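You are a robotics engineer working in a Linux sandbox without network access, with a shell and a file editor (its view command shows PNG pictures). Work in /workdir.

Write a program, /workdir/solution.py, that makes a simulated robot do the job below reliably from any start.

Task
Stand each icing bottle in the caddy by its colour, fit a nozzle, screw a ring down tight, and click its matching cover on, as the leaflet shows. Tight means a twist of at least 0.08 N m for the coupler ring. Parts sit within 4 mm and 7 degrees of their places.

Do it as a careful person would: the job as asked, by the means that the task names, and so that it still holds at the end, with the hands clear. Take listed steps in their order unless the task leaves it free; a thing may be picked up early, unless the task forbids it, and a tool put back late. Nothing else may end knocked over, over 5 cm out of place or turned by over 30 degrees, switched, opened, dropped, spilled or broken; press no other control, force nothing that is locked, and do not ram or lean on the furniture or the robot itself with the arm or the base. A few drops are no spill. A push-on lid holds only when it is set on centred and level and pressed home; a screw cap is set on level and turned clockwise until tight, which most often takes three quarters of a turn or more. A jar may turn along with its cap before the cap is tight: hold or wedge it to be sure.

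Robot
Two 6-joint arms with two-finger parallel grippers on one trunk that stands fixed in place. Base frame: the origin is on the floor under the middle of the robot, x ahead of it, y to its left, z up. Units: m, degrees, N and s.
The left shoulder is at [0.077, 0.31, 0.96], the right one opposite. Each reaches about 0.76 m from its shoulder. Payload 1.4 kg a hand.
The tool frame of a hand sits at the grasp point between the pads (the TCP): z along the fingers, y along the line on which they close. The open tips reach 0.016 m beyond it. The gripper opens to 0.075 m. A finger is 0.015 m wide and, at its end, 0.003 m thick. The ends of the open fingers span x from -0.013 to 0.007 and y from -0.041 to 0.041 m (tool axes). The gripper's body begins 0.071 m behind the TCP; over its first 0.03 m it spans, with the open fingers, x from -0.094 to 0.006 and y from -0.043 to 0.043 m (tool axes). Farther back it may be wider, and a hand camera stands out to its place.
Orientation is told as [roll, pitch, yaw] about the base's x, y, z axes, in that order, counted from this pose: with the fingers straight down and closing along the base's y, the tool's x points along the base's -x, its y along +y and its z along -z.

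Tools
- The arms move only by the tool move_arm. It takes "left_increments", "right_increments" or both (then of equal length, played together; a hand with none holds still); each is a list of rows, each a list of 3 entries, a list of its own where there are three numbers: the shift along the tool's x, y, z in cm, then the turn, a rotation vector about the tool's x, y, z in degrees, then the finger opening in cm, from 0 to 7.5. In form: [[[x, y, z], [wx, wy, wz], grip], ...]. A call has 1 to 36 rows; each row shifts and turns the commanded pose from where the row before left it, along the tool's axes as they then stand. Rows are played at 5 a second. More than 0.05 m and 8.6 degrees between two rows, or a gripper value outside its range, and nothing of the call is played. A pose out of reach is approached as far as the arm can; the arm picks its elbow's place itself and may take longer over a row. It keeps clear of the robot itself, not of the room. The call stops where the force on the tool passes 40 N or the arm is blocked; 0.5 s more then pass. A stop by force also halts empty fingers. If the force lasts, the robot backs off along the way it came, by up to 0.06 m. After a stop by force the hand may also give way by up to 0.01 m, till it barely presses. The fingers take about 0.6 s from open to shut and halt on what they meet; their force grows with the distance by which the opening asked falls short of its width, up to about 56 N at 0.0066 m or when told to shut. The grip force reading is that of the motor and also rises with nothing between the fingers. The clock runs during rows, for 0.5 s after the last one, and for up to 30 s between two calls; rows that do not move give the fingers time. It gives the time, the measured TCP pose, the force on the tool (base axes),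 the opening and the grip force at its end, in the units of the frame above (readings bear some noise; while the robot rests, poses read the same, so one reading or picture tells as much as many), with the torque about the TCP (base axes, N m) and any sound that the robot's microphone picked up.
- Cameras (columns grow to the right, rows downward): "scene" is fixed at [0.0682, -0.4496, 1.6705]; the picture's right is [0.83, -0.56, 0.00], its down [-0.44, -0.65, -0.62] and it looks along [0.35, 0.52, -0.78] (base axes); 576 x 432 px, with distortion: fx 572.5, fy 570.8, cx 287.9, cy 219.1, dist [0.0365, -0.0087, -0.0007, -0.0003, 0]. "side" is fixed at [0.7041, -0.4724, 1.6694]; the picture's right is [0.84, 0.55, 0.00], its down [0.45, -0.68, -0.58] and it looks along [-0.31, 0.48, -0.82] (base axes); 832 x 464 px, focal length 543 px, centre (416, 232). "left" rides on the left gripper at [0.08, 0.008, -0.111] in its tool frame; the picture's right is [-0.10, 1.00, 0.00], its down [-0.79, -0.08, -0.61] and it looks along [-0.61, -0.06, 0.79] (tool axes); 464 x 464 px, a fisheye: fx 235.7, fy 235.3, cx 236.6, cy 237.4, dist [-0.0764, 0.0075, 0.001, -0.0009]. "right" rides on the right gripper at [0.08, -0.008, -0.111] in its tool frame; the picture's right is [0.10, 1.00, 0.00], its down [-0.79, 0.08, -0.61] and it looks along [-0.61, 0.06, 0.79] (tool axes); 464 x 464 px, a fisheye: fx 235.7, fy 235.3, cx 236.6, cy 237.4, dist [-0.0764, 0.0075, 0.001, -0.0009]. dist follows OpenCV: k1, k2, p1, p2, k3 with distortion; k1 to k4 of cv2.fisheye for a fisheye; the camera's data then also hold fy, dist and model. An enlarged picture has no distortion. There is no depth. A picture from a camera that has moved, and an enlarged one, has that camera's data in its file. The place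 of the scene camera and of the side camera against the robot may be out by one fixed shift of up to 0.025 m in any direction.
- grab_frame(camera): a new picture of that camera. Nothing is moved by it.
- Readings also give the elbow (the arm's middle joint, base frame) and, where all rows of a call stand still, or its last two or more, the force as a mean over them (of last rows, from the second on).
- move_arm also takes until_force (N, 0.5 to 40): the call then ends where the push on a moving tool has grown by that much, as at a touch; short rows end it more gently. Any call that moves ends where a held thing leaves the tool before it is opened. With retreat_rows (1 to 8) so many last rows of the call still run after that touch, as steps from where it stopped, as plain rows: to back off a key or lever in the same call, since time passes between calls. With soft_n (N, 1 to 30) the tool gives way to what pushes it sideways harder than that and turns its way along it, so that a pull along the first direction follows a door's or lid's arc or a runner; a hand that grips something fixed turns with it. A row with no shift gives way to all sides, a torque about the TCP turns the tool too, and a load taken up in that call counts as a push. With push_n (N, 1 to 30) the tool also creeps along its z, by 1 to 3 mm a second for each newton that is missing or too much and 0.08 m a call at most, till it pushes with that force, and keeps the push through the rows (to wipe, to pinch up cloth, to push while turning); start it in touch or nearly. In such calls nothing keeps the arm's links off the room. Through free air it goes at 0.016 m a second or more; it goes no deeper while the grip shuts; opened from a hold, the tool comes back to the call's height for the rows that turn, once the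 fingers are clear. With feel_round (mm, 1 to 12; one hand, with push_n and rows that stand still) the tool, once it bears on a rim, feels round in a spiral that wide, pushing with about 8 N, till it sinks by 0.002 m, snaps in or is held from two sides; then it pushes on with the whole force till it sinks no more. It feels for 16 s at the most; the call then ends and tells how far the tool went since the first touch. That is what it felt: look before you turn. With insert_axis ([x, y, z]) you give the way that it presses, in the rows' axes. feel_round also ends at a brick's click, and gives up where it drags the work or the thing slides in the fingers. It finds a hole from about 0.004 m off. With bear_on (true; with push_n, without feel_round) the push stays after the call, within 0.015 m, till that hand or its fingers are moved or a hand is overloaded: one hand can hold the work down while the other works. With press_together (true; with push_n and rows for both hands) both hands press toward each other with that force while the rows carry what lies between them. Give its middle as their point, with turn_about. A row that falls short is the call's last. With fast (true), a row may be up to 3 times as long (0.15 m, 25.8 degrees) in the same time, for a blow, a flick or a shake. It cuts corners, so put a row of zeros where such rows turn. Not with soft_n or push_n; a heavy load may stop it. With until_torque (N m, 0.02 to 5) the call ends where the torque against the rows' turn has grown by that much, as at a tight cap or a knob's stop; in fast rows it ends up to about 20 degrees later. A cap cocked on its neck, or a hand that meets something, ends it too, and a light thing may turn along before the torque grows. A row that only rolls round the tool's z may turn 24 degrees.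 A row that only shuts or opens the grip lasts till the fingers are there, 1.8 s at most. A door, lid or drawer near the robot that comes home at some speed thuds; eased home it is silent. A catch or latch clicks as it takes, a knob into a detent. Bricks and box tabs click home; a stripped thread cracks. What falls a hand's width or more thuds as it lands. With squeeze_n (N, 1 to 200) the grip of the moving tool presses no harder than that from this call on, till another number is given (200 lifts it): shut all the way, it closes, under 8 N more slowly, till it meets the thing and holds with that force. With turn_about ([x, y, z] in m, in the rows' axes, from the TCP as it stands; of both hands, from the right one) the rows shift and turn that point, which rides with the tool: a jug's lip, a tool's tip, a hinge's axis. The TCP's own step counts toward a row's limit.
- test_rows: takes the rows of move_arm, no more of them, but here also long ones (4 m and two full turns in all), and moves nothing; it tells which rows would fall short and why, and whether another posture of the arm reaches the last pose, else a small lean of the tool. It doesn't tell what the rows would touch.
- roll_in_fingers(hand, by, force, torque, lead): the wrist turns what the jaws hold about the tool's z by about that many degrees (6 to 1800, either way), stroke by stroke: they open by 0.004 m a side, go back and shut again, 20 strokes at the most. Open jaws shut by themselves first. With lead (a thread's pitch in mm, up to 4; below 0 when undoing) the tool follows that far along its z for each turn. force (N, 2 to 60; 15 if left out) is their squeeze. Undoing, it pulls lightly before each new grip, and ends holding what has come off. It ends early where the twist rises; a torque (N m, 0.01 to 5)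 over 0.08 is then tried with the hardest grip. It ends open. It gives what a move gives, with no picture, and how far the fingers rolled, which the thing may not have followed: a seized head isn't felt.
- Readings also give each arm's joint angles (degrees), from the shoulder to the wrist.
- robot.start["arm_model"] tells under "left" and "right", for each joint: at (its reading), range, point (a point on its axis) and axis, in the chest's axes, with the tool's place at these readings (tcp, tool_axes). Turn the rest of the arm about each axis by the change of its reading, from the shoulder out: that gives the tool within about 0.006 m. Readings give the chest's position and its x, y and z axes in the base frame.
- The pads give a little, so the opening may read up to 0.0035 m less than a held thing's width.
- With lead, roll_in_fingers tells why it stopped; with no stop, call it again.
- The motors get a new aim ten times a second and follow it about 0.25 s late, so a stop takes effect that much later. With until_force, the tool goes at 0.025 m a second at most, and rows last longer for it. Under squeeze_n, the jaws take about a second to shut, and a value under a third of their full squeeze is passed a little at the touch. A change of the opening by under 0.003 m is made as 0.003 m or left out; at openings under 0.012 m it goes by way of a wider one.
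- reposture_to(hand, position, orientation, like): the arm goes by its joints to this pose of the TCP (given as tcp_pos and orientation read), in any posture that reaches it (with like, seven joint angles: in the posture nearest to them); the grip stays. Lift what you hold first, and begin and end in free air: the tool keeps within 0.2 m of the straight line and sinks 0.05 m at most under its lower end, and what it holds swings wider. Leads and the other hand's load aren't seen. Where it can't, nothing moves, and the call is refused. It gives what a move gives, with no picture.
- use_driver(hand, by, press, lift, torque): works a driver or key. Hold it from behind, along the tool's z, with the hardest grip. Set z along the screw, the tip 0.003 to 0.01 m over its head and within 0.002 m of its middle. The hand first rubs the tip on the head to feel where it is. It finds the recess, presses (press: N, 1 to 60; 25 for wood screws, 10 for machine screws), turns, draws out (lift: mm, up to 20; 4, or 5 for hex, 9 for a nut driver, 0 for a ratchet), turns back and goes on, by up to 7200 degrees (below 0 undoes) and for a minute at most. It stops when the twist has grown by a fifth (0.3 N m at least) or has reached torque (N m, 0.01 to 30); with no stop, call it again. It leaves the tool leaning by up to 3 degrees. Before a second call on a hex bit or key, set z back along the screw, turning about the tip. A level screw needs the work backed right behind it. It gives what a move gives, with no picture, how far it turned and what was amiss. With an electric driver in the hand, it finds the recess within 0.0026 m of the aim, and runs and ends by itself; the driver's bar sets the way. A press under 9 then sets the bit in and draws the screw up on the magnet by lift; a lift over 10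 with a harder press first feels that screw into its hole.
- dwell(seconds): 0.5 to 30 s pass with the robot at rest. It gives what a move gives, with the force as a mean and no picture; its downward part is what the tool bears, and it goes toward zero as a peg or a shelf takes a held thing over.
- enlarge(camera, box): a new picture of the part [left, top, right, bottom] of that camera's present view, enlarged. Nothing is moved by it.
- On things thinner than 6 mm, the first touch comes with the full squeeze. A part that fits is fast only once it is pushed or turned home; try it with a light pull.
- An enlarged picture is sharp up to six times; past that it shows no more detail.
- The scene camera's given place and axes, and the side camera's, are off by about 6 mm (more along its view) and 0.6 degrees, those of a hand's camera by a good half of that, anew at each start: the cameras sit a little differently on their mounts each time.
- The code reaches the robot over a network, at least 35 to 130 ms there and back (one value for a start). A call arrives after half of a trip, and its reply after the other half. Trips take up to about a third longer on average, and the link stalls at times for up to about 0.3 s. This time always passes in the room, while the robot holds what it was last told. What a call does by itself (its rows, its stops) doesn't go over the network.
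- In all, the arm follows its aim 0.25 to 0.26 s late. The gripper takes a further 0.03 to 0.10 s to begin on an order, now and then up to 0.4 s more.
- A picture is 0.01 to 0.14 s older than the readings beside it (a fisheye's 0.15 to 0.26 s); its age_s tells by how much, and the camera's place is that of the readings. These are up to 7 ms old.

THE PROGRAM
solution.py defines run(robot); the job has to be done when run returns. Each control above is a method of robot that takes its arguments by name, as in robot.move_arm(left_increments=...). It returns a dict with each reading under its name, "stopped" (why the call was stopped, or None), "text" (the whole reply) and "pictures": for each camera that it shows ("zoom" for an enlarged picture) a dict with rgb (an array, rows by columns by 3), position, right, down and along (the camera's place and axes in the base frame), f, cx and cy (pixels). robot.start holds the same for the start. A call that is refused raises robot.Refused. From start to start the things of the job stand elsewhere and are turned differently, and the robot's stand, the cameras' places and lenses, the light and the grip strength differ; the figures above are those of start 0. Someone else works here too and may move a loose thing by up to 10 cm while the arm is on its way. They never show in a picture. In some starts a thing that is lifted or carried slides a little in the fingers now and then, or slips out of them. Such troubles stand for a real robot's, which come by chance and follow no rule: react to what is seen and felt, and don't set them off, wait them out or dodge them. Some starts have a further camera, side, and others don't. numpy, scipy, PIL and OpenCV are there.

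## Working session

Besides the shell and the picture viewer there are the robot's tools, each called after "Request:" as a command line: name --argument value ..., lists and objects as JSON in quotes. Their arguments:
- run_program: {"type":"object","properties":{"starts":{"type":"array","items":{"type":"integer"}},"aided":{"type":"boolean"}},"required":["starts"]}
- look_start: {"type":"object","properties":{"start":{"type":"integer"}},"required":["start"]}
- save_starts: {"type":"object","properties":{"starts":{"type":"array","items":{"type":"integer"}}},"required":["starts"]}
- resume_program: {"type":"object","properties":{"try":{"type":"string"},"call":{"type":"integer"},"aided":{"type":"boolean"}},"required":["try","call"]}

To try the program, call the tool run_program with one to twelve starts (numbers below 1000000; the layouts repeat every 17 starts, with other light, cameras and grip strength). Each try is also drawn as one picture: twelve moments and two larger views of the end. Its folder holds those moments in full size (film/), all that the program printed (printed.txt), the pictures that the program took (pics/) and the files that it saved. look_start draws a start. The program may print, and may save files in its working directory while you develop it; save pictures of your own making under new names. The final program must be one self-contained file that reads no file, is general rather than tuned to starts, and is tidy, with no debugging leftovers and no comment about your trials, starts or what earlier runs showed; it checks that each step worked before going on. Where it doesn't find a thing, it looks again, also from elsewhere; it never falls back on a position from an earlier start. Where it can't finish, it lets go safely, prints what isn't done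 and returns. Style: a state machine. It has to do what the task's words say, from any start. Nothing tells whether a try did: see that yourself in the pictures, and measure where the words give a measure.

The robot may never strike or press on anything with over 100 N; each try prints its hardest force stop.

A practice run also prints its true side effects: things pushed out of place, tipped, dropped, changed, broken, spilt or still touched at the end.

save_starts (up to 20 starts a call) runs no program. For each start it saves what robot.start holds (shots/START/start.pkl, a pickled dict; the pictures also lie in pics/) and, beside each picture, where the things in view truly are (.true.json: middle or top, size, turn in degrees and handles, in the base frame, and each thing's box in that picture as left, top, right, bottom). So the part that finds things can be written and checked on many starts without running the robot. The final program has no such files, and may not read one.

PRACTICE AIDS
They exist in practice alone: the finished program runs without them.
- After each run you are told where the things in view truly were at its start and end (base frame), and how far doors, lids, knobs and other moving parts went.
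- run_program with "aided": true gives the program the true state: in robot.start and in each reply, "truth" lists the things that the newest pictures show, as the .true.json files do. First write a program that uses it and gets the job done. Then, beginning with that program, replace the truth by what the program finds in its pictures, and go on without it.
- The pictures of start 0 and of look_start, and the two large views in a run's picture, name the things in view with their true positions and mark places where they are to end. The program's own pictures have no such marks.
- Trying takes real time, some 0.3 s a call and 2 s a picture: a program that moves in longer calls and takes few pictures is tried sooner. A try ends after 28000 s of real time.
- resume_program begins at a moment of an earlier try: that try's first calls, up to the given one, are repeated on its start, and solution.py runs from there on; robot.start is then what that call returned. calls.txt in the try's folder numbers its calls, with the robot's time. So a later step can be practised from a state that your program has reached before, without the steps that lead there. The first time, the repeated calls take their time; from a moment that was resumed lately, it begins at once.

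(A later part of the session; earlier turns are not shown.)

```bash
cd /workdir && cat src/a_base.py src/b_vision.py | head -420
```

```text
"""Fits four icing bottles: each into its caddy hole, then a nozzle, a tight ring and its own cover.

The hand cameras find every thing by fitting its outline to the picture. One Kalman filter keeps the things'
poses together with the arms' errors, a planner picks arm and grasp for each move, and the state machine in
Job does the leaflet's steps in order, checking each by sight, grip width, force, torque or sound.
"""
from collections import Counter, defaultdict

import cv2
import numpy as np
from scipy.spatial.transform import Rotation

MM = 1e-3
DEG = np.pi / 180
UP = np.array([0.0, 0.0, 1.0])
TABLE_Z = 0.740
TRAY_Z = 0.744
WORK_AREA = np.array([[0.08, -0.62], [0.84, 0.68]])
FINGERS_DOWN = np.diag([-1.0, 1.0, -1.0])
PINCH = np.array([-1, 0, 12]) * MM      # where the pads meet a part, in the tool frame


# ---------------------------------------------------------------- geometry

def rot(vector):
    return cv2.Rodrigues(np.asarray(vector, float))[0]


def rotvec(matrix):
    return Rotation.from_matrix(matrix).as_rotvec()


def unit(v):
    v = np.asarray(v, float)
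    return v / (np.linalg.norm(v, axis=-1, keepdims=True) + 1e-12)


def skew(v):
    return np.array([[0, -v[2], v[1]], [v[2], 0, -v[0]], [-v[1], v[0], 0]])


def mesh(*ranges):
    return np.stack(np.meshgrid(*ranges, indexing="ij"), -1).reshape(-1, len(ranges))


def evenly(count, most):
    """At most so many indices, spread evenly over count."""
    return np.linspace(0, count - 1, min(count, most)).astype(int)


def in_work_area(points):
    return ((points[..., :2] > WORK_AREA[0]) & (points[..., :2] < WORK_AREA[1])).all(-1)


def wrap(angle):
    return (angle + np.pi) % (2 * np.pi) - np.pi


def heading(v):
    return np.arctan2(v[1], v[0])


def flat(angle):
    return np.array([np.cos(angle), np.sin(angle), 0.0])


def angle_between(a, b):
    return np.arctan2(np.linalg.norm(np.cross(a, b)), a @ b)


def turn_onto(a, b):
    """The smallest rotation that takes direction a to direction b."""
    return rot(unit(np.cross(a, b)) * angle_between(a, b))


def attitude(yaw, tilt):
    """Tool axes with a level closing line and the fingers leaning out towards yaw."""
    return rot([0, 0, yaw]) @ rot([0, -tilt, 0]) @ FINGERS_DOWN


class Pose:
    """A rigid placement: origin p and axes R."""

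    def __init__(self, p=(0, 0, 0), R=None):
        self.p = np.array(p, float)
        self.R = np.eye(3) if R is None else np.array(R, float)

    def __matmul__(self, other):
        return Pose(self.p + self.R @ other.p, self.R @ other.R)

    def inverse(self):
        return Pose(-self.R.T @ self.p, self.R.T)

    def apply(self, points):
        return np.asarray(points) @ self.R.T + self.p

    def local(self, points):
        return (np.asarray(points) - self.p) @ self.R

    def shifted(self, shift):
        return Pose(self.p + shift, self.R)

    def nudged(self, twist):
        """Shifted by twist[:3] and turned about its own origin by twist[3:]."""
        return Pose(self.p + twist[:3], rot(twist[3:]) @ self.R)

    def turned(self, vector, centre):
        turn = rot(vector)
        return Pose(centre + turn @ (self.p - centre), turn @ self.R)

    def twist_to(self, other):
        return np.r_[other.p - self.p, rotvec(other.R @ self.R.T)]

    @property
    def axis(self):
        return self.R[:, 2]


def hand_at(pinch, axes):
    return Pose(pinch - axes @ PINCH, axes)


def frame(axis, across):
    """Axes with z along axis and y as near to across as may be."""
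    x = unit(np.cross(across, axis))
    return np.c_[x, np.cross(axis, x), axis]


def squared(hold):
    """The same hold, with the round part spun so that its y lies along the closing line."""
    return Pose(hold.p, frame(hold.axis, [0, 1, 0]))


def twist_map(origin, point, axes=np.eye(3)):
    """Maps a twist about origin, given in those axes, to a base-axes twist about point."""
    return np.block([[axes, -skew(point - origin) @ axes], [np.zeros((3, 3)), axes]])


class Chain:
    """One arm's kinematics, from the robot's own arm model."""

    JOINTS = [0, 1, 3, 4, 5, 6]
    LINK_MASS = np.array([0.1, 1.5, 1.0, 0.45, 0.4, 0.6])
    MOTOR_GIVE = 1 / np.array([240, 240, 240, 21, 15, 15])          # radians for each N m; the readings show it
    LINK_GIVE = 1 / np.array([820, 820, 1150, 190, 190, 190])       # the same past the motors, where they do not

    def __init__(self, model, chest):
        pick = self.JOINTS
        self.points = np.array(model["point"])[pick] + chest
        self.axes = unit(np.array(model["axis"])[pick])
        self.zero = np.array(model["at"])[pick] * DEG
        self.low, self.high = np.array(model["range"])[pick].T * DEG
        self.tool = Pose(np.array(model["tcp"]) + chest,
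                         Rotation.from_matrix(np.array(model["tool_axes"]).T).as_matrix())
        self.base = self.points[0]

    def forward(self, q):
        """The tool's pose, and each joint's point and axis."""
        R, t = np.eye(3), np.zeros(3)
        points, axes = np.empty((6, 3)), np.empty((6, 3))
        for i in range(6):
            points[i], axes[i] = R @ self.points[i] + t, R @ self.axes[i]
            R = R @ rot(self.axes[i] * (q[i] - self.zero[i]))
            t = points[i] - R @ self.points[i]
        return Pose(t, R) @ self.tool, points, axes

    def solve(self, goal, q):
        """Joint angles near q that give this pose, or None."""
        q = np.array(q, float)
        for _ in range(25):
            tool, points, axes = self.forward(q)
            miss = tool.twist_to(goal)
            if np.abs(miss).max() < 2e-5:
                return q
            J = np.vstack([np.cross(axes, tool.p - points).T, axes.T])
            step = J.T @ np.linalg.solve(J @ J.T + 1e-5 * np.eye(6), miss)
            q += step * min(1.0, 0.5 / np.abs(step).max())
            q[2] = max(q[2], 16 * DEG)
        return None

    def margin(self, q):
        """How far the posture is from a joint's end or a stretched elbow."""
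        return min((q - self.low).min(), (self.high - q).min(), q[2] - 26 * DEG)

    def jacobian(self, q, point):
        _, points, axes = self.forward(q)
        return np.vstack([np.cross(axes, point - points).T, axes.T])

    def pressing(self, q, force):
        """The angles to ask for, so that the soft joints stand at q and press straight down at the pinch."""
        return q - force * self.levers(q)[2] * (self.MOTOR_GIVE + self.LINK_GIVE)

    def flex(self, q, force):
        """How far the pinch lies from its reading while it presses down."""
        levers = self.levers(q)
        return levers @ (force * levers[2] * self.LINK_GIVE)

    def levers(self, q):
        return self.jacobian(q, self.forward(q)[0].apply(PINCH))[:3]

    def weight_torque(self, q):
        tool, points, axes = self.forward(q)
        middles = (points + np.vstack([points[1:], tool.p])) / 2
        weights = -9.81 * self.LINK_MASS[:, None] * UP
        return np.array([axes[i] @ np.cross(middles[i:] - points[i], weights[i:]).sum(0) for i in range(6)])


# ---------------------------------------------------------------- pictures

PINK, YELLOW, GREEN, BLUE, PALE, WOOD, OTHER = range(7)
COLOUR_NAMES = ("pink", "yellow", "green", "blue")


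def colour_classes(rgb):
    hue, richness, level = np.moveaxis(cv2.cvtColor(rgb / 255, cv2.COLOR_RGB2HSV), -1, 0)
    return np.select([level < 0.06,
                      ((hue > 315) | (hue < 14)) & (richness > 0.28),
                      (hue > 38) & (hue < 65) & (richness > 0.62),
                      (hue >= 65) & (hue < 150) & (richness > 0.35),
                      (hue > 185) & (hue < 245) & (richness > 0.27),
                      richness < 0.35,
                      (hue >= 14) & (hue < 42)],
                     [OTHER, PINK, YELLOW, GREEN, BLUE, PALE, WOOD], OTHER)


class Picture:
    """One picture with its lens; points are given in the camera's own axes."""

    def __init__(self, data):
        self.rgb = data["rgb"]
        self.size = np.array(self.rgb.shape[1::-1])
        self.focal = np.array([data["f"], data.get("fy", data["f"])], float)
        self.centre = np.array([data["cx"], data["cy"]], float) - 0.5
        self.lens = data.get("model")
        self.dist = np.array(data.get("dist", np.zeros(5)), float)
        axes = np.array([data["right"], data["down"], data["along"]], float).T
        self.given = Pose(data["position"], Rotation.from_matrix(axes).as_matrix())
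        self.soft = cv2.GaussianBlur(self.rgb.astype(np.float32), (0, 0), 0.7 if self.lens else 1.0)
        self.classes = colour_classes(self.soft)

    def project(self, points):
        xy, z, k = points[..., :2], points[..., 2:], self.dist
        if self.lens == "fisheye":
            r = np.linalg.norm(xy, axis=-1, keepdims=True) + 1e-12
            a = np.minimum(np.arctan2(r, z), 1.5)
            u = xy / r * a * (1 + a**2 * (k[0] + a**2 * (k[1] + a**2 * (k[2] + a**2 * k[3]))))
        else:
            u = xy / np.maximum(z, 1e-3)
            r2 = np.minimum((u * u).sum(-1, keepdims=True), 2.0)
            u = u * (1 + r2 * (k[0] + r2 * k[1]))
        return u * self.focal + self.centre

    def rays(self, pixels):
        u = (np.asarray(pixels, float) - self.centre) / self.focal
        seen = np.linalg.norm(u, axis=-1, keepdims=True) + 1e-12
        a, k = seen, self.dist
        for _ in range(8):
            a = seen / (1 + a**2 * (k[0] + a**2 * k[1]))
        if self.lens == "fisheye":
            return np.concatenate([u / seen * np.sin(a), np.cos(a)], -1)
        return unit(np.concatenate([u / seen * a, np.ones_like(a)], -1))

    def shows(self, pixels, border=3):
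        inside = ((pixels > border) & (pixels < self.size - 1 - border)).all(-1)
        if self.lens == "fisheye":
            inside &= np.linalg.norm(pixels - self.centre, axis=-1) < self.size[0] / 2 - border
        return inside

    def sample(self, pixels):
        grid = np.asarray(pixels, np.float32).reshape(len(pixels), -1, 2)
        out = cv2.remap(self.soft, grid[..., 0], grid[..., 1], cv2.INTER_CUBIC, borderMode=cv2.BORDER_REPLICATE)
        return out.reshape(np.shape(pixels)[:-1] + (3,))

    def class_at(self, pixels):
        column, row = np.moveaxis(np.clip(np.rint(pixels), 0, self.size - 1).astype(int), -1, 0)
        return np.where(self.shows(pixels), self.classes[row, column], OTHER)


# ---------------------------------------------------------------- shapes

COMPASS = np.array([flat(k * np.pi / 4)[:2] for k in range(8)])
ANY, LIGHT, DARK, TINT = range(4)     # what marks an edge; LIGHT and DARK tell of its inner side


class Edges:
    """Points on a shape's visible edges, each with a tangent, a step to the inner side and a cue."""

    def __init__(self, points, tangents, inward, cues):
        self.points, self.tangents, self.inward, self.cues = points, tangents, inward, cues

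    @staticmethod
    def join(parts):
        return Edges(*(np.concatenate([getattr(e, name) for e in parts])
                       for name in ("points", "tangents", "inward", "cues")))

    @staticmethod
    def circle(centre, radius, cue, gap):
        a = np.linspace(0, 2 * np.pi, max(16, int(2 * np.pi * radius / gap)), endpoint=False)
        out = np.c_[np.cos(a), np.sin(a), 0 * a]
        return Edges(centre + radius * out, np.cross(UP, out), -out, np.full(len(a), cue))

    @staticmethod
    def line(a, b, inward, cue, gap):
        a, b = np.asarray(a, float), np.asarray(b, float)
        n = max(2, int(np.linalg.norm(b - a) / gap))
        share = (np.arange(n)[:, None] + 0.5) / n
        return Edges(a + share * (b - a), np.tile(unit(b - a), (n, 1)), np.tile(inward, (n, 1)), np.full(n, cue))

    def only(self, keep):
        return Edges(self.points[keep], self.tangents[keep], self.inward[keep], self.cues[keep])


class Lathe:
    """A round part about its z axis, with its foot at the origin. All figures are in mm.

    outline and bore are (radius, height) pairs; rims are (radius, height, cue) creases or colour
    borders; walls are (radius, height, radius, height, cue) stretches that show as silhouettes;
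    skin is the height at which its own colour shows; finest is the largest pixel at which it can be told;
    least is the share of its edge points that a picture has to bear out; rests are the leans, in degrees,
    at which it can come to rest; hollow is the radius of the opening that it shows from below.
    """

    STEPS = np.r_[np.arange(1, 12), np.arange(12, 110, 2)] * MM

    def __init__(self, name, outline, rims, walls, skin, finest, least, rests, hollow=0, bore=None):
        self.name, self.skin, self.finest, self.least = name, skin * MM, finest * MM, least
        self.rests, self.hollow = np.array(rests) * DEG, hollow * MM
        self.outline = np.array(outline) * MM
        self.bore = None if bore is None else np.array(bore) * MM
        self.rims = [(r * MM, z * MM, cue) for r, z, cue in rims]
        self.walls = [(*(np.array(wall[:4]) * MM), wall[4]) for wall in walls]
        self.radius, self.height = self.outline.max(0)
        self.middle = UP * self.height / 2
        self.span = np.hypot(self.radius, self.height / 2)

    def hides(self, points, eye, grow):
        """Which points the part hides from the eye."""
        sight = unit(eye - points)
        ahead = np.maximum(((self.middle - points) * sight).sum(1) - self.span, 0)
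        near = np.linalg.norm(np.cross(self.middle - points, sight), axis=1) < self.span + abs(grow)
        way = points[near, None] + sight[near, None] * (ahead[near, None] + self.STEPS)[..., None]
        r, z = np.hypot(way[..., 0], way[..., 1]), way[..., 2]
        solid = (z > -grow) & (z < self.height + grow) & (r < self.radius_at(z) + grow)
        if self.bore is not None:
            solid &= r > np.interp(z, *self.bore.T[::-1]) - grow
        hidden = np.zeros(len(points), bool)
        hidden[near] = solid.any(1)
        return hidden

    def leaning(self, lean):
        """Its pose where it touches the ground over the origin, with its top leaning towards +x."""
        return Pose(UP * (self.outline @ [abs(np.sin(lean)), -np.cos(lean)]).max(), rot([0, lean, 0]))

    def topples(self, rest):
        """How much farther it may lean before it falls from that rest into another."""
        corner = np.arctan(2 * self.radius / self.height)
        return np.pi / 2 - corner if np.sin(rest) > 0.5 else corner

    def stances(self, lean, height):
        """Its poses, turned every way that looks different, as it rests at that lean on a ground of that height."""
        turns = np.arange(0, 360, 10 if np.sin(lean) > 0.1 else 360) * DEG
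        return [Pose(UP * height, rot(turn * UP)) @ self.leaning(lean) for turn in turns]

    def radius_at(self, height):
        return np.interp(height, *self.outline.T[::-1])

    def distance(self, points):
        r, z = np.hypot(points[..., 0], points[..., 1]), points[..., 2]
        heights = np.linspace(0, self.height, 25)
        out = np.maximum(r[..., None] - self.radius_at(heights), 0)
        return np.hypot(out, np.maximum(np.abs(z[..., None] - heights) - self.height / 48, 0)).min(-1)

    def skin_points(self, feet, axis, eye, aside=0.0):
        """Where parts standing on these feet show their own colour to the eye."""
        core = feet + self.skin * axis
        across = unit(np.cross(axis, eye - core))
        return core + self.radius_at(self.skin) * (np.cos(aside) * np.cross(across, axis) + np.sin(aside) * across)

    def edges(self, eye, gap):
        parts = [Edges.circle(UP * z, r, cue, gap) for r, z, cue in self.rims]
        if self.hollow and eye[2] < 0:
            parts.append(Edges.circle(np.zeros(3), self.hollow, DARK, gap))
        for r0, z0, r1, z1, cue in self.walls:
            cosine = (r0 + (r0 - r1) / (z1 - z0) * (z0 - eye[2])) / (np.hypot(*eye[:2]) + 1e-9)
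            if abs(cosine) < 0.97:
                for side in (1, -1):
                    out = flat(heading(eye) + side * np.arccos(cosine))
                    parts.append(Edges.line(out * r0 + UP * z0, out * r1 + UP * z1, -out, cue, gap))
        edges = Edges.join(parts)
        return edges.only(~self.hides(edges.points, eye, -0.15 * MM))


def box_hides(points, eye, normals, offsets):
    """Which points the convex solid {normals . x <= offsets} hides from the eye."""
    start = offsets - normals @ eye
    pace = (points - eye) @ normals.T
    with np.errstate(divide="ignore", invalid="ignore"):
        share = start / pace
    enter = np.where(pace < 0, share, 0).max(1)
    leave = np.where(pace >= 0, share, 1).min(1)
    return enter < np.minimum(leave, 1)


class Block:
    """A convex solid, given by its faces' outward NORMALS and their OFFSETS from the origin."""

    NORMALS = OFFSETS = None
    finest, least = 3 * MM, 0.55

    def hides(self, points, eye, grow):
        return box_hides(points, eye, self.NORMALS, self.OFFSETS + grow)

    def distance(self, points):
        return (points @ self.NORMALS.T - self.OFFSETS).max(-1)


class Plate(Block):
    """The robot's cross plate, on which both arms stand, in the base frame."""

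    NORMALS = np.array([[1, 0, 0], [0, 1, 0], [0, -1, 0], [0, 0, 1.0]])
```

```bash
cd /workdir && cat src/a_base.py src/b_vision.py | tail -n +421
```

```text
    OFFSETS = np.array([0.163, 0.435, 0.435, 0.85])
    middle, span = np.zeros(3), np.inf


class Leaflet(Block):
    """The leaflet on its stand, with the middle of its lower edge at the origin, leaning towards +x."""

    HALF, LEAN, HEIGHT = 0.215, 35 * DEG, 0.27
    NORMALS = np.array([[-np.cos(LEAN), 0, np.sin(LEAN)], [1, 0, 0], [0, 1, 0], [0, -1, 0], [0, 0, 1]])
    OFFSETS = np.array([0, 0.2, HALF, HALF, HEIGHT])
    name, middle, span = "leaflet", np.zeros(3), HALF

    def edges(self, eye, gap):
        slope, half = np.array([np.sin(self.LEAN), 0, np.cos(self.LEAN)]), np.array([0, self.HALF, 0])
        sides = [Edges.line(k * half, k * half + 0.05 * slope, -k * unit(half), LIGHT, gap) for k in (1, -1)]
        return Edges.join(sides + [Edges.line(-half, half, slope, LIGHT, 3 * gap)])


class Caddy(Block):
    """The wooden block, with its foot's middle at the origin and its holes along x, pink to blue."""

    HALF = np.array([133, 40]) * MM
    HEIGHT, FLOOR = 28 * MM, 8 * MM
    HOLES = (np.arange(4) - 1.5) * 66 * MM
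    HOLE_RADIUS = 21 * MM
    TAG_Y, TAG_HALF = -31 * MM, np.array([18, 6]) * MM
    TAGS = np.c_[HOLES, [TAG_Y] * 4, [HEIGHT] * 4]
    NORMALS = np.array([[1, 0, 0], [-1, 0, 0], [0, 1, 0], [0, -1, 0], [0, 0, 1.0]])
    OFFSETS = np.r_[np.repeat(HALF, 2), HEIGHT]
    name, middle, span = "caddy", UP * HEIGHT, 0.14

    def frame(self, centre, half, trim, cue, gap):
        lines = []
        for k in range(4):
            out, along = flat(k * np.pi / 2), flat((k + 1) * np.pi / 2)
            middle, reach = centre + out * half[k % 2], along * (half[1 - k % 2] - trim)
            lines.append(Edges.line(middle - reach, middle + reach, -out, cue, gap))
        return lines

    def edges(self, eye, gap):
        gap *= 2
        parts = self.frame(self.middle, self.HALF, 6 * MM, ANY, gap * 1.5)
        for tag in self.TAGS:
            parts.append(Edges.circle(tag * [1, 0, 1], self.HOLE_RADIUS, ANY, gap))
            parts += self.frame(tag, self.TAG_HALF, MM, TINT, gap * 0.7)
        return Edges.join(parts)


class Fingers:
    """The gripper as its own camera sees it, in the tool frame."""

    OUTER = np.array([[6, 3.4, 13], [6, 5.7, 0], [6, 7.5, -10], [6, 15.7, -30], [6, 23.9, -50]]) * MM
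    INNER = np.array([[-8.2, 0.1, 12], [-18.5, 0.1, 0], [-34.5, 1.6, -15], [-46.8, 2.3, -30]]) * MM
    name, middle, span = "fingers", np.zeros(3), 0.07

    def __init__(self, opening):
        self.half = opening / 2

    def hides(self, points, eye, grow):
        hidden = box_hides(points, eye, np.array([[1, 0, 0], [-1, 0, 0], [0, 1, 0], [0, -1, 0], [0, 0, 1.0]]),
                           np.array([10, 95, 28, 28, -56]) * MM + [grow, grow, self.half, self.half, grow])
        for side in (1, -1):
            normals = np.array([[1, 0, 0], [0, 0, 1], [0, -side, 0], [0, side, 0.33], [-1, 0, 0.97]])
            offsets = np.array([6.5 * MM, 16 * MM, -self.half, self.half + 7.5 * MM, 19.5 * MM])
            hidden |= box_hides(points, eye, normals, offsets + grow)
        return hidden

    def edges(self, eye, gap):
        parts = []
        for side in (1, -1):
            for corners, inward in ((self.OUTER, [0, -side, 0]), (self.INNER, [1, 0, 0])):
                corners = corners * [1, side, 1] + [0, side * self.half, 0]
                parts += [Edges.line(a, b, inward, ANY, gap) for a, b in zip(corners, corners[1:])]
        return Edges.join(parts)


BOTTLE = Lathe(
    "bottle", skin=30, finest=2.4, least=0.6, rests=[0, 90],
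    outline=[(19, 0), (19, 64), (17.5, 66.7), (10.5, 71.5), (10.5, 84), (7.4, 84.1), (5.6, 94)],
    rims=[(19, 57, TINT), (4.5, 94, TINT), (18.7, 0.6, ANY)],
    walls=[(19, 3, 19, 55, ANY)])
NOZZLE = Lathe(
    "nozzle", skin=14, finest=0.9, least=0.42, rests=[0, 105], hollow=7.25,
    outline=[(10, 0), (10, 1), (8.5, 1.1), (8.5, 11.5), (2.9, 32)],
    rims=[(10, 1, ANY), (8.55, 1.2, DARK), (2.9, 32, LIGHT), (2.1, 32, DARK)],
    walls=[(8.5, 2, 8.5, 11, ANY), (7.7, 14.4, 3.1, 31, ANY)])
RING = Lathe(
    "ring", skin=9, finest=1.0, least=0.6, rests=[0, 90, 180], hollow=11,
    outline=[(14.5, 0), (14.5, 14.5), (13.8, 14.6), (13.8, 16)],
    bore=[(12, 0), (12, 14), (9.1, 14.1), (9.1, 16)],
    rims=[(9.1, 16, ANY), (14.45, 0, ANY), (13.8, 16, ANY)],
    walls=[(14.55, 1, 14.55, 14, ANY)])
COVER = Lathe(
    "cover", skin=11, finest=1.0, least=0.55, rests=[0, 90, 180], hollow=6.1,
    outline=[(8.5, 0), (8.5, 17.5), (7.8, 19.2), (6, 20)],
    rims=[(8.45, 0, TINT), (7.9, 19.1, TINT)],
    walls=[(8.5, 1, 8.5, 17, TINT)])
BOTTLE_TIP = Edges.circle(UP * BOTTLE.height, 2 * MM, ANY, MM).points
CADDY, LEAFLET, PLATE = Caddy(), Leaflet(), Plate()


# ---------------------------------------------------------------- fitting shapes to pictures

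def edge_strength(step, colour, cues):
    """How well a colour step towards the inner side fits each cue, relative to the brightness there."""
    level = np.linalg.norm(colour, axis=-1) + 25
    light = (step * unit(colour)).sum(-1)
    tint = np.sqrt(np.maximum((step * step).sum(-1) - light**2, 0))
    cues = cues.reshape((-1,) + (1,) * (light.ndim - 1))
    light = np.select([cues == LIGHT, cues == DARK, cues == TINT],
                      [np.maximum(light, 0), np.maximum(-light, 0), 0.3 * np.abs(light)], np.abs(light))
    return np.hypot(light, tint * np.where((cues == LIGHT) | (cues == DARK), light > 0, 2.5)) / level


class View:
    """A picture together with its camera's pose and the solids that may block the sight."""

    def __init__(self, picture, camera, blockers=()):
        self.picture, self.camera, self.blockers = picture, camera, blockers

    def project(self, points):
        return self.picture.project(self.camera.local(points))

    def pixel_size(self, point):
        local = self.camera.local(point)
        slant = 1.0 if self.picture.lens else max(unit(local)[2], 0.5) ** 1.5
        return slant * np.linalg.norm(local) / self.picture.focal[0]

    def clear(self, points):
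        """Which points lie in the picture with nothing before them."""
        keep = self.picture.shows(self.project(points))
        grow = 0.6 * MM + 1.5 * self.pixel_size(points.mean(0))
        for shape, pose in self.blockers:
            if keep.any():
                keep[keep] = ~shape.hides(pose.local(points[keep]), pose.local(self.camera.p), grow)
        return keep

    def outline(self, shape, pose, spacing=3.0, depth=1.0):
        """Visible edge points with their pixels, inward normals and cues, and the share not hidden.

        What is hidden is judged as if the shape stood that many times as far from the camera.
        """
        gap = max(spacing * self.pixel_size(pose.apply(shape.middle)), 0.5 * MM)
        edges = shape.edges(pose.local(self.camera.p), gap)
        keep = self.clear(self.camera.p + depth * (pose.apply(edges.points) - self.camera.p))
        edges = edges.only(keep)
        points = pose.apply(edges.points)
        pixels = self.project(points)
        along = unit(self.project(points + 1e-4 * edges.tangents @ pose.R.T) - pixels)
        normals = along[:, ::-1] * [-1, 1]
        inner = self.project(points + 1e-4 * edges.inward @ pose.R.T) - pixels
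        normals *= np.where((inner * normals).sum(1) < 0, -1, 1)[:, None]
        return points, pixels, normals, edges.cues, keep.mean()

    def nearest_edges(self, pixels, normals, cues, reach):
        """The distance along each normal to the likeliest edge, and that edge's strength."""
        steps = np.arange(-reach - 1, reach + 1.01, 0.5)
        line = pixels[:, None] + normals[:, None] * steps[:, None]
        side = normals[:, None, ::-1] * [-1, 1]
        colours = sum(self.picture.sample(line + k * side) for k in (-1, 0, 1)) / 3
        change = colours[:, 2:] - colours[:, :-2]
        strength = edge_strength(change, (colours[:, 2:] + colours[:, :-2]) / 2, cues)
        peak = (strength[:, 1:-1] >= strength[:, 2:]) & (strength[:, 1:-1] > strength[:, :-2])
        appeal = np.where(peak, np.sqrt(strength[:, 1:-1]), 0) * np.exp(-0.7 * (steps[2:-2] / reach) ** 2)
        rows, best = np.arange(len(pixels)), appeal.argmax(1) + 1
        found = np.where(appeal.max(1) > 0, strength[rows, best], 0)
        size = np.linalg.norm(change, axis=2)
        best = np.clip(best + np.stack([size[rows, best + k] for k in (-1, 0, 1)]).argmax(0) - 1, 1, len(steps) - 4)
        a, b, c = (size[rows, best + k] for k in (-1, 0, 1))
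        fine = np.clip(0.5 * (a - c) / np.minimum(a - 2 * b + c, -1e-6), -1, 1)
        return steps[best + 1] + 0.5 * fine, found

    def contrast(self, places, normals, cues, step):
        """How well an outline matches the picture; places holds, for each edge point, a row of pixels."""
        across = normals[:, None] * max(0.7, step * 0.6)
        inner, outer = self.picture.sample(places + across), self.picture.sample(places - across)
        strength = edge_strength(inner - outer, (inner + outer) / 2, cues)
        return (self.picture.shows(places) * strength / (strength + 0.12)).mean(0)

    def match(self, shape, pose, shifts, step):
        """How well the shape matches the picture at each of these shifts from the pose."""
        points, _, normals, cues, share = self.outline(shape, pose)
        if len(points) < 12 or share < 0.35:
            return np.zeros(len(shifts))
        keep = evenly(len(points), 60)
        return self.contrast(self.project(points[keep, None] + shifts), normals[keep], cues[keep], step)

    def hits(self, pixels, height):
        """Where the rays through these pixels meet that level, as far as that is in the work area."""
        rays = self.picture.rays(pixels[self.picture.shows(pixels)]) @ self.camera.R.T
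        points = self.camera.p + rays * (height - self.camera.p[2]) / np.minimum(rays[:, 2:], -1e-3)
        return points[in_work_area(points)]

    def class_at(self, points):
        return self.picture.class_at(self.project(points))

    def colour_of(self, shape, pose):
        """The colour class that most of the part's skin shows, or None if there is no such class."""
        points = shape.skin_points(pose.p, pose.axis, self.camera.p, np.linspace(-0.9, 0.9, 9)[:, None])
        if shape is BOTTLE and unit(self.camera.p - pose.p) @ pose.axis > np.cos(28 * DEG):
            points = pose.apply(BOTTLE_TIP)
        counts = np.bincount(self.class_at(points[self.clear(points)]), minlength=OTHER + 1)
        return int(counts.argmax()) if counts.max() >= max(2, 0.6 * counts.sum()) else None

    def tag_votes(self, caddy):
        """How many more of the caddy's tags show their own colour than another's; its holes all look alike."""
        tags = caddy.apply(CADDY.TAGS)
        shown = np.where(self.clear(tags), self.class_at(tags), OTHER)
        return 2 * (shown == np.arange(4)).sum() - (shown < 4).sum()

    def shows_reversed(self, shape, pose):
        """Whether the part's ends show the other way round: a bottle's neck hides the table, a cover's bore is dark."""
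        if shape is BOTTLE:
            neck = pose.apply(np.outer(np.arange(66, 90, 2) * MM, UP))
            return pose.axis[2] < 0.5 and (self.clear(neck) & (self.class_at(neck) == WOOD)).mean() > 0.5
        slant = unit(self.camera.p - pose.apply(shape.middle)) @ pose.axis
        if shape is not COVER or abs(slant) < 0.55:
            return False
        end = UP * shape.height * (slant > 0)
        circles = [pose.apply(Edges.circle(end, r * shape.hollow, ANY, MM).points) for r in (0.7, 1.18)]
        if not all(self.clear(circle).all() for circle in circles):
            return False
        inner, outer = (self.picture.sample(self.project(circle)).sum(1) for circle in circles)
        shade = np.percentile(inner, 15) / np.median(outer)
        return shade < 0.66 if slant > 0 else shade > 0.85

    def rough_twist(self, shape, pose, spread):
        """The likeliest twist that slides the shape's outline onto its best match in the picture."""
        points, pixels, normals, cues, _ = self.outline(shape, pose)
        if len(points) < 12:
            return np.zeros(6)
        anchor = points.mean(0)
        lens = self.slopes(anchor[None])[0] @ twist_map(pose.apply(shape.middle), anchor)[:3]
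        doubt = lens @ spread @ lens.T + np.eye(2)
        reach = min(3.5 * np.sqrt(np.linalg.eigvalsh(doubt)[-1]), 90.0)
        step = max(1.0, reach / 30)
        shifts, keep = mesh(*[np.arange(-reach, reach + 1e-6, step)] * 2), evenly(len(points), 160)
        match = self.contrast(pixels[keep, None] + shifts, normals[keep], cues[keep], step)
        shift = shifts[np.argmax(match - 0.004 * ((shifts @ np.linalg.inv(doubt)) * shifts).sum(1))]
        return spread @ lens.T @ np.linalg.solve(doubt, shift)

    def fit(self, shape, pose, spread, guess=None):
        """Fits the shape's pose to the picture, given the covariance of the twist about its middle."""
        centre = pose.apply(shape.middle)
        start, to_foot = Pose(centre, pose.R), Pose(-shape.middle)
        twist = start.twist_to(guess @ Pose(shape.middle)) if guess else self.rough_twist(shape, pose, spread)
        scale = 1.0 if self.picture.lens else max(1.3, 0.4 * MM / self.pixel_size(centre))
        for reach in np.array([4, 3.5, 3, 2, 2, 1.5]) * scale:
            now = start.nudged(twist)
            depth = np.linalg.norm(centre - self.camera.p) / np.linalg.norm(now.p - self.camera.p)
            points, pixels, normals, cues, share = self.outline(shape, now @ to_foot, depth=depth)
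            if len(points) < 12:
                return None
            misses, strength = self.nearest_edges(pixels, normals, cues, reach)
            pull = np.einsum("ni,nij->nj", normals, self.slopes(points))
            J = np.c_[pull, np.cross(points - now.p, pull)]
            wanted = misses + J @ twist
            trust = np.clip((strength - 0.012) / 0.04, 0, 1) / (0.6 * scale) ** 2
            for _ in range(4):
                left = wanted - J @ twist
                weights = trust / (1 + (left / (0.3 * reach)) ** 2) ** 2
                info, evidence = J.T @ (J * weights[:, None]), J.T @ (weights * wanted)
                twist = spread @ np.linalg.solve(np.eye(6) + info @ spread, evidence)
        agree = (np.abs(wanted - J @ twist) < 0.6 * scale) & (strength > 0.025)
        facing = np.maximum(COMPASS @ normals.T, 0) ** 4
        weakest = (facing @ agree / (facing.sum(1) + 1)).min()
        return Fit(start.nudged(twist) @ to_foot, info, evidence, agree.mean(), weakest, share)

    def slopes(self, points):
        """Pixels moved per metre that the points move along each base axis."""
        pixels = self.project(points)
        return np.stack([(self.project(points + 1e-5 * e) - pixels) / 1e-5 for e in np.eye(3)], -1)


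class Fit:
    """A fitted pose and what the picture tells of its twist.

    share is how much of the outline is in sight, quality how much of that the picture bears out, and weakest
    the same for the side of the outline that fares worst.
    """

    def __init__(self, pose, info, evidence, quality, weakest, share):
        self.pose, self.info, self.evidence = pose, info, evidence
        self.quality, self.weakest, self.share = quality, weakest, share


# ---------------------------------------------------------------- finding things

def best_apart(found, gap, count):
    """The best of these (score, pose, middle) finds whose middles lie apart."""
    kept = []
    for score, pose, middle in sorted(found, key=lambda find: -find[0]):
        if score > 0.2 and len(kept) < count and all(np.linalg.norm(middle - m) > gap for _, m in kept):
            kept.append((pose, middle))
    return [pose for pose, _ in kept]


def sweep_part(view, shape, stances, classes):
    """Likely poses of a part that rests in one of these stances (poses over the origin), either way round."""
    step = 1.4 if view.picture.lens else 2.5 if len(stances) == 1 else 3.5
    pixels = mesh(*[np.arange(0, size, step) for size in view.picture.size])
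    found = []
    for stance in stances:
        middle = stance.apply(shape.middle)
        feet = view.hits(pixels, middle[2]) - middle + stance.p
        feet = feet[np.isin(view.class_at(shape.skin_points(feet, stance.axis, view.camera.p)), classes)]
        tiles, tile_of = np.unique(np.rint(feet[:, :2] / 0.04) @ [1000, 1], return_inverse=True)
        for tile in range(len(tiles)):
            some = feet[tile_of == tile]
            centre = some.mean(0)
            if len(some) > 3 and view.pixel_size(centre) < max(shape.finest, 1.8 * MM):
                scores = view.match(shape, Pose(centre, stance.R), some - centre, step)
                pose = Pose(some[scores.argmax()], stance.R)
                found.append((scores.max(), pose, pose.apply(shape.middle)))
    poses = best_apart(found, shape.radius, 14)
    return poses + [pose.turned(np.pi * UP, pose.apply(UP * shape.skin)) for pose in poses if len(stances) > 1]


def sweep_slide(view, shape, pose, tool):
    """The likeliest pose of a held part that has slid down between the pads, and perhaps swung."""
    closing, pinch = tool.R[:, 1], tool.apply(PINCH)
    shifts = mesh(np.arange(-4, 4.1) * MM, np.arange(0, 0.3 * shape.height, MM)) @ [np.cross(closing, UP), -UP]
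    found = []
    for swing in np.arange(-12, 13, 6) * DEG:
        swung = pose.turned(swing * closing, pinch)
        scores = view.match(shape, swung, shifts, 2.5)
        found.append((scores.max(), swung.shifted(shifts[scores.argmax()])))
    return max(found, key=lambda find: find[0])[1]


def sweep_caddy(view):
    """Likely poses of the caddy, from the colours of its tags."""
    pixels = mesh(*[np.arange(0, size, 2.0) for size in view.picture.size])
    spots = view.hits(pixels, TABLE_Z + CADDY.HEIGHT)
    classes = view.class_at(spots)
    tinted = [spots[classes == colour] for colour in range(4)]
    tinted = [some[evenly(len(some), 1200)] for some in tinted]
    found = []
    for yaw in np.arange(0, 360, 3) * DEG:
        R = rot(yaw * UP)
        tags = CADDY.TAGS @ R.T
        feet = np.vstack([some - tag for some, tag in zip(tinted, tags)])
        feet = feet[(view.class_at(feet[:, None] + tags) == np.arange(4)).sum(1) >= 3]
        tiles, tile_of = np.unique(np.rint(feet[:, :2] / 0.06) @ [1000, 1], return_inverse=True)
        for tile in range(len(tiles)):
            centre = feet[tile_of == tile].mean(0)
            shifts = mesh(np.arange(-24, 25, 2), np.arange(-20, 21, 2), [0]) * MM @ R.T
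            scores = view.match(CADDY, Pose(centre, R), shifts, 2.5)
            found.append((scores.max(), Pose(centre + shifts[scores.argmax()], R), centre + tags[0]))
    return best_apart(found, 0.02, 4)


def sweep_caddy_pitched(view, across):
    """Likely poses of the caddy as the view shows it, if the camera may be turned some degrees about that axis."""
    eye, poses = view.camera.p, []
    for turn in np.outer([0, -2, 2, -4, 4, -6, 6], across) * DEG:
        blockers = [(shape, pose.turned(turn, eye)) for shape, pose in view.blockers]
        pitched = View(view.picture, view.camera.turned(turn, eye), blockers)
        poses += [pose.turned(-turn, eye) for pose in sweep_caddy(pitched)[:2]]
    return poses


def sweep_leaflet(view, caddy):
    """Likely poses of the leaflet, which stands behind the caddy."""
    centre = caddy.p + [0.12, 0.04, 0]
    shifts = mesh(np.arange(-90, 110, 4), np.arange(-160, 160, 4), [0]) * MM
    found = []
    for yaw in np.arange(-12, 12.1, 1.5) * DEG:
        scores = view.match(LEAFLET, Pose(centre, rot(yaw * UP)), shifts, 3)
        pose = Pose(centre + shifts[scores.argmax()], rot(yaw * UP))
        found.append((scores.max(), pose, pose.p))
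    return best_apart(found, 0.01, 2)
```

```bash
cd /workdir && cat src/e_world.py
```

```text
# ---------------------------------------------------------------- the things on the table

class Pinch:
    """One way for the pads to take a part, in mm and degrees.

    height: how far they are from its foot; width: its width there; slack: how much wider they open for it;
    roll: how far the hand is turned about the axis of a part that lies on its side.
    """

    def __init__(self, height, width, slack=15, roll=0):
        self.height, self.width, self.opening = np.array([height, width, width + slack]) * MM
        self.roll = roll * DEG


class Part:
    """How one kind of part is handled, in mm and N.

    seat: its foot's height on what carries it; entry: how far above that it first meets it; toe: the height that
    the fingertips stay above; colours: the classes that its skin shows, unless each has a colour of its own;
    spares: other pinches, the best first, for when it lies far out or against something.
    """

    def __init__(self, seat, entry, pinch, toe, squeeze, colours=None, spares=()):
        self.seat, self.entry, self.toe = np.array([seat, entry, toe]) * MM
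        self.pinch, self.squeeze, self.colours, self.spares = pinch, squeeze, colours, spares


BOTTLE_SPARES = ([Pinch(height, 38) for height in (30, 12)]
                 + [Pinch(height, 38, 9, roll) for roll in (0, 11, -11, 22, -22) for height in (50, 30, 12)]
                 + [Pinch(79, 21, 10, roll) for roll in (0, 16, -16, 32, -32)])
PARTS = {BOTTLE: Part(seat=8, entry=20, pinch=Pinch(50, 38), toe=3.5, squeeze=15, spares=BOTTLE_SPARES),
         NOZZLE: Part(seat=84, entry=10, pinch=Pinch(7, 17), toe=4.8, squeeze=22, colours=range(OTHER + 1)),
         RING: Part(seat=80, entry=36, pinch=Pinch(8.5, 29), toe=3.5, squeeze=15, colours=[PALE]),
         COVER: Part(seat=105, entry=11, pinch=Pinch(11.5, 17), toe=3.5, squeeze=25)}
SEEN, HIDDEN, MISSING = "seen", "hidden", "missing"


class World:
    """The things, kept up to date from the hand cameras."""

    CELL = 0.01
    IN_HAND = np.array([0.5 * MM, 0.3 * MM, 0.5 * MM, 0.8 * DEG, 1.2 * DEG, 0])
    SLIDE = np.array([0.8 * MM, 0.2 * MM, 3 * MM, 2 * DEG, 8 * DEG, 0])
    FAR_SLIDE = np.array([8 * MM, 0.2 * MM, 12 * MM, 2 * DEG, 10 * DEG, 0])
    KNOCK = np.array([2 * MM, 0.2 * MM, 2.5 * MM, 2 * DEG, 8 * DEG, 0])

    def __init__(self, robot):
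        self.link, self.belief = Link(robot), Belief()
        self.arms = self.left, self.right = [Arm(self.link, self.belief, side) for side in ("left", "right")]
        self.caddy, self.leaflet = Thing(self.belief, CADDY), Thing(self.belief, LEAFLET)
        self.parts = [Thing(self.belief, shape, k if shape in (BOTTLE, COVER) else None)
                      for shape in PARTS for k in range(4)]
        self.things = [self.caddy, self.leaflet] + self.parts
        xs, ys = (np.arange(low, high, self.CELL) for low, high in WORK_AREA.T)
        self.cells = mesh(xs, ys, [TABLE_Z]).reshape(len(xs), len(ys), 3)
        self.wood = np.zeros(self.cells.shape[:2], bool)
        self.placed = set()

    def other(self, arm):
        return self.right if arm is self.left else self.left

    def known(self):
        return [thing for thing in self.things if thing.known]

    def unfound(self):
        return [thing for thing in self.things if thing.anchor is None]

    def solids(self, *skipped):
        return [(PLATE, Pose())] + [(thing.shape, thing.pose) for thing in self.known() if thing not in skipped]

    def view(self, arm, picture, *skipped):
        fingers = [(Fingers(each.opening), each.pose) for each in self.arms]
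        return View(picture, arm.camera, fingers + self.solids(*skipped))

    # ---- following known things

    @staticmethod
    def floor(view, shape, centre):
        """What even a perfect fit leaves in doubt."""
        sight, pixel = centre - view.camera.p, view.pixel_size(centre)
        floor = np.diag(np.repeat([0.04 * MM + 0.15 * pixel, 0.1 * DEG + 0.2 * pixel / shape.span], 3) ** 2)
        floor[:3, :3] += np.outer(sight, sight) * ((0.8 * MM + 0.4 * pixel) / shape.span) ** 2
        floor[3:5, 3:5] += np.eye(2) * (0.8 * DEG) ** 2
        return floor

    def upsets(self, arm, view, thing):
        """Ways in which the thing may have been moved without going elsewhere.

        Each is a doubt, a pose to try, and the quality and gain in quality that it takes to believe it.
        """
        least = thing.shape.least + 0.05
        if thing.holder is arm:
            return [(self.SLIDE, None, least, 0.12),
                    (self.FAR_SLIDE, sweep_slide(view, thing.shape, thing.pose, arm.pose), least, 0.25)]
        if thing.in_hand:
            return [(self.SLIDE, None, 0.72, 0.12)]
        if thing.holder:
            return [(sigmas(2, 1.5, 3, 0), None, least, 0.12)]
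        return [(sigmas(6, 0.5, 0.2, 3 if thing.fallen or thing.shape not in PARTS else 0), None, least, 0.12)]

    def see(self, arm, picture, thing, guess=None):
        """Fits the thing to the picture and learns from it. Tells if it is SEEN, HIDDEN or MISSING."""
        shape, pose, centre = thing.shape, thing.pose, thing.middle
        view = self.view(arm, picture, thing)
        if view.pixel_size(centre) > shape.finest:
            return HIDDEN
        H = thing.sensitivity(centre) - arm.camera_sensitivity(centre)
        floor = self.floor(view, shape, centre)
        spread = H @ self.belief.P @ H.T + floor
        fit = view.fit(shape, pose, spread, guess)
        if fit is None or fit.share < (0.1 if thing.in_hand else 0.2):
            return HIDDEN
        if fit.quality < 0.88 and fit.share > 0.35 and not guess:
            for doubt, start, least, gain in self.upsets(arm, view, thing):
                slack = H[:, thing.where] @ thing.root(doubt)
                loose = view.fit(shape, pose, spread + slack @ slack.T, start)
                if loose and loose.quality > max(least, fit.quality + gain):
                    thing.loosen(doubt)
                    fit = loose
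        if thing.losses and shape in PARTS and view.shows_reversed(shape, fit.pose):
            return MISSING
        if shape is CADDY and view.tag_votes(fit.pose) < 0:
            return MISSING if view.tag_votes(fit.pose) < -1 else HIDDEN
        borne_out = fit.quality / shape.least * self.colour_fits(view, thing, fit.pose)
        if borne_out < np.interp(fit.share, [0.2, 0.55], [1.1, 0.85]):
            return MISSING if fit.share > 0.55 and borne_out < 0.7 else HIDDEN
        self.belief.update(H, fit, floor)
        return SEEN

    @staticmethod
    def colour_fits(view, thing, pose):
        """Whether the thing shows no other part's colour; a nozzle on a bottle has to hide the icing in its tip."""
        if thing.shape is NOZZLE and isinstance(thing.holder, Thing):
            tip = thing.holder.pose.apply(BOTTLE_TIP)
            return (view.clear(tip + UP * 3 * MM) & (view.class_at(tip) == thing.holder.colour)).mean() < 0.3
        return thing.colour is None or view.colour_of(thing.shape, pose) not in set(range(4)) - {thing.colour}

    def see_fingers(self, arm, picture):
        """Learns from the hand's own fingers how its camera sits, trying several depths along its view."""
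        view, fingers, tool = View(picture, arm.camera), Fingers(arm.opening), arm.pose
        H = arm.sensitivity(tool.p) - arm.camera_sensitivity(tool.p)
        floor = self.floor(view, fingers, tool.p)
        spread = H @ self.belief.P @ H.T + floor
        shifts = np.outer([0, -5, 5, -10, 10], view.camera.axis) * MM
        trials = [view.fit(fingers, tool.shifted(shift), spread) for shift in shifts]
        best = max(filter(None, trials), key=lambda fit: fit.quality, default=None)
        fit = best and view.fit(fingers, tool, spread, best.pose)
        if fit and fit.quality > 0.8:
            self.belief.update(H, fit, floor)

    def see_all(self, arm, picture):
        """Follows the caddy and the parts that the picture shows, and tells how each fared."""
        camera = arm.camera
        things = [thing for thing in self.known() if thing is not self.leaflet
                  and picture.shows(picture.project(camera.local(thing.middle)), -60)]
        things.sort(key=lambda thing: (thing.holder is not arm, -thing.shape.span))
        return {thing: self.see(arm, picture, thing) for thing in things}

    # ---- finding things

    def take_in(self, arm, picture):
        """Learns all that the picture shows: known things, moved or new ones, and the bare table."""
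        if picture.lens and not any(part.holder is arm for part in self.parts):
            self.see_fingers(arm, picture)
        if not self.oriented(arm, picture):
            return
        outcomes = self.see_all(arm, picture)
        for thing, outcome in outcomes.items():
            if outcome == MISSING and not thing.holder:
                thing.lose()
        if picture.lens:
            self.find_furniture(arm, picture)
        if self.caddy.known:
            for shape in (BOTTLE, RING, COVER, NOZZLE):
                self.find_parts(arm, picture, shape)
            view = self.view(arm, picture)
            near = np.linalg.norm(self.cells - view.camera.p, axis=-1) < 0.6
            self.wood |= near & (view.class_at(self.cells) == WOOD)

    def oriented(self, arm, picture):
        """Whether the arm's camera is placed well enough to follow things; the caddy gives its first bearings."""
        if arm not in self.placed and picture.lens:
            view, caddy = View(picture, arm.camera, [(Fingers(arm.opening), arm.pose)]), self.caddy
            fits = self.trial_fits(arm, view, CADDY, sweep_caddy_pitched(view, arm.pose.R[:, 1]), sigmas(4, 1, 0.5, 3))
            fit = next((fit for fit in fits if view.tag_votes(fit.pose) >= 2), None)
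            if fit and fit.quality > CADDY.least + 0.15:
                if caddy.known:
                    caddy.loosen(sigmas(1, 0, 0, 0.2))
                else:
                    caddy.put(self.grounded(view, CADDY, fit.pose, Pose(UP * TABLE_Z)), sigmas(50, 0.3, 0.1, 5))
                if self.see(arm, picture, caddy, guess=fit.pose) == SEEN:
                    self.placed.add(arm)
                elif not self.placed:
                    caddy.anchor = None
        return arm in self.placed

    def trial_fits(self, arm, view, shape, poses, doubt):
        """Fits at these poses, the best first; the camera's own doubt counts too."""
        fits = []
        for pose in poses:
            centre = pose.apply(shape.middle)
            H = arm.camera_sensitivity(centre)
            fits.append(view.fit(shape, pose, H @ self.belief.P @ H.T + np.diag(doubt**2)))
        return sorted((fit for fit in fits if fit and fit.share > 0.5), key=lambda fit: -fit.quality)

    def adopt(self, arm, picture, thing, pose, doubt):
        """Takes the thing to be where the picture shows it, resting at that pose's height and lean."""
        thing.put(pose, doubt)
        if self.see(arm, picture, thing, guess=pose) != SEEN:
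            thing.anchor = None

    @staticmethod
    def grounded(view, shape, pose, stance):
        """The pose, at that stance's height and lean, which looks the same from the camera."""
        centre, eye = pose.apply(shape.middle), view.camera.p
        centre = eye + (centre - eye) * (stance.apply(shape.middle) - eye)[2] / (centre - eye)[2]
        R = rot((heading(pose.R[:, 1]) - heading(stance.R[:, 1])) * UP) @ stance.R
        return Pose(centre - R @ shape.middle, R)

    def find_furniture(self, arm, picture):
        for thing in (self.caddy, self.leaflet):
            if not thing.known and (thing is self.caddy or self.caddy.known):
                view, shape = self.view(arm, picture), thing.shape
                poses = sweep_caddy(view) if shape is CADDY else sweep_leaflet(view, self.caddy.pose)
                for fit in self.trial_fits(arm, view, shape, poses, sigmas(4, 1, 0.5, 3))[:1]:
                    if fit.quality > shape.least + 0.1:
                        pose = self.grounded(view, shape, fit.pose, Pose(UP * TABLE_Z))
                        self.adopt(arm, picture, thing, pose, sigmas(25, 0.3, 0.1, 5))

    def find_parts(self, arm, picture, shape):
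        """Looks for the unfound parts of that shape; one that has been lost may also have fallen over."""
        wanted = [thing for thing in self.unfound() if thing.shape is shape]
        if not wanted or (picture.lens and shape is not BOTTLE):
            return
        view, finds = self.view(arm, picture), []
        colours = PARTS[shape].colours or [thing.colour for thing in wanted]
        for lean in shape.rests if any(thing.losses for thing in wanted) else [0]:
            poses = sweep_part(view, shape, shape.stances(lean, (TABLE_Z + TRAY_Z) / 2), colours)
            fits = self.trial_fits(arm, view, shape, poses, sigmas(2, 2, 0.5, 5 * np.sin(lean)))
            finds += [(fit, lean) for fit in fits if lean == 0 or fit.weakest > 0.35]
        for fit, lean in sorted(finds, key=lambda find: -find[0].quality):
            colour = view.colour_of(shape, fit.pose)
            stance = shape.stances(lean, self.ground_under(view, shape, fit.pose))[0]
            pose = self.grounded(view, shape, fit.pose, stance)
            takers = [thing for thing in wanted if thing.anchor is None and thing.colour in (None, colour)
                      and not thing.misled_at(pose.apply(shape.middle))]
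            if takers and fit.quality > shape.least + 0.05 and self.room_for(shape, pose):
                self.adopt(arm, picture, takers[0], pose, sigmas(12, 1.5, 2, 10) if lean else sigmas(12, 1.0, 0.3, 0))

    @staticmethod
    def ground_under(view, shape, pose):
        """The height of the table or of the tray, by the colour round the part."""
        middle = pose.apply(shape.middle)
        radius = np.hypot(shape.radius, np.linalg.norm((middle - pose.p)[:2])) + 5 * MM
        around = Edges.circle(np.r_[middle[:2], (TABLE_Z + TRAY_Z) / 2], radius, ANY, 4 * MM).points
        return TABLE_Z if (view.class_at(around) == WOOD).mean() > 0.35 else TRAY_Z

    def room_for(self, shape, pose):
        middle = pose.apply(shape.middle)[None]
        half = shape.radius if abs(pose.axis[2]) > 0.5 else min(shape.radius, shape.height / 2)
        return all(t.shape.distance(t.pose.local(middle))[0] > half - 4 * MM for t in self.known())

    def small_parts_hint(self, arm, picture):
        """Where a whole picture seems to show rings, or None."""
        view = self.view(arm, picture)
        poses = sweep_part(view, RING, RING.stances(0, TRAY_Z), [PALE])
        fits = self.trial_fits(arm, view, RING, poses, sigmas(2, 2, 0.5, 0))
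        feet = [fit.pose.p for fit in fits if fit.quality > RING.least]
        return np.median(feet[:4], 0) if feet else None

    def near_table(self, point):
        """Whether the table is known to reach near that point, or might for all that is known."""
        cells = self.cells[self.wood] if self.wood.any() else self.cells.reshape(-1, 3)
        return (np.linalg.norm(cells - point, axis=1) < 0.12).sum() > 15

    def bare(self, points):
        """Which points are over table that has been seen to be bare."""
        cells = np.rint((points[:, :2] - WORK_AREA[0]) / self.CELL).astype(int)
        return in_work_area(points) & self.wood[tuple(np.clip(cells, 0, np.array(self.wood.shape) - 1).T)]

    def free_spots(self):
        """Places on the bare table, away from its edges and from all things."""
        inland = cv2.distanceTransform(np.pad(self.wood, 1).astype(np.uint8), cv2.DIST_L2, 5)[1:-1, 1:-1]
        spots = self.cells[::2, ::2][inland[::2, ::2] * self.CELL > 0.045]
        for thing in self.known():
            if not thing.in_hand:
                spots = spots[thing.shape.distance(thing.pose.local(spots)) > 0.05]
        return spots
```

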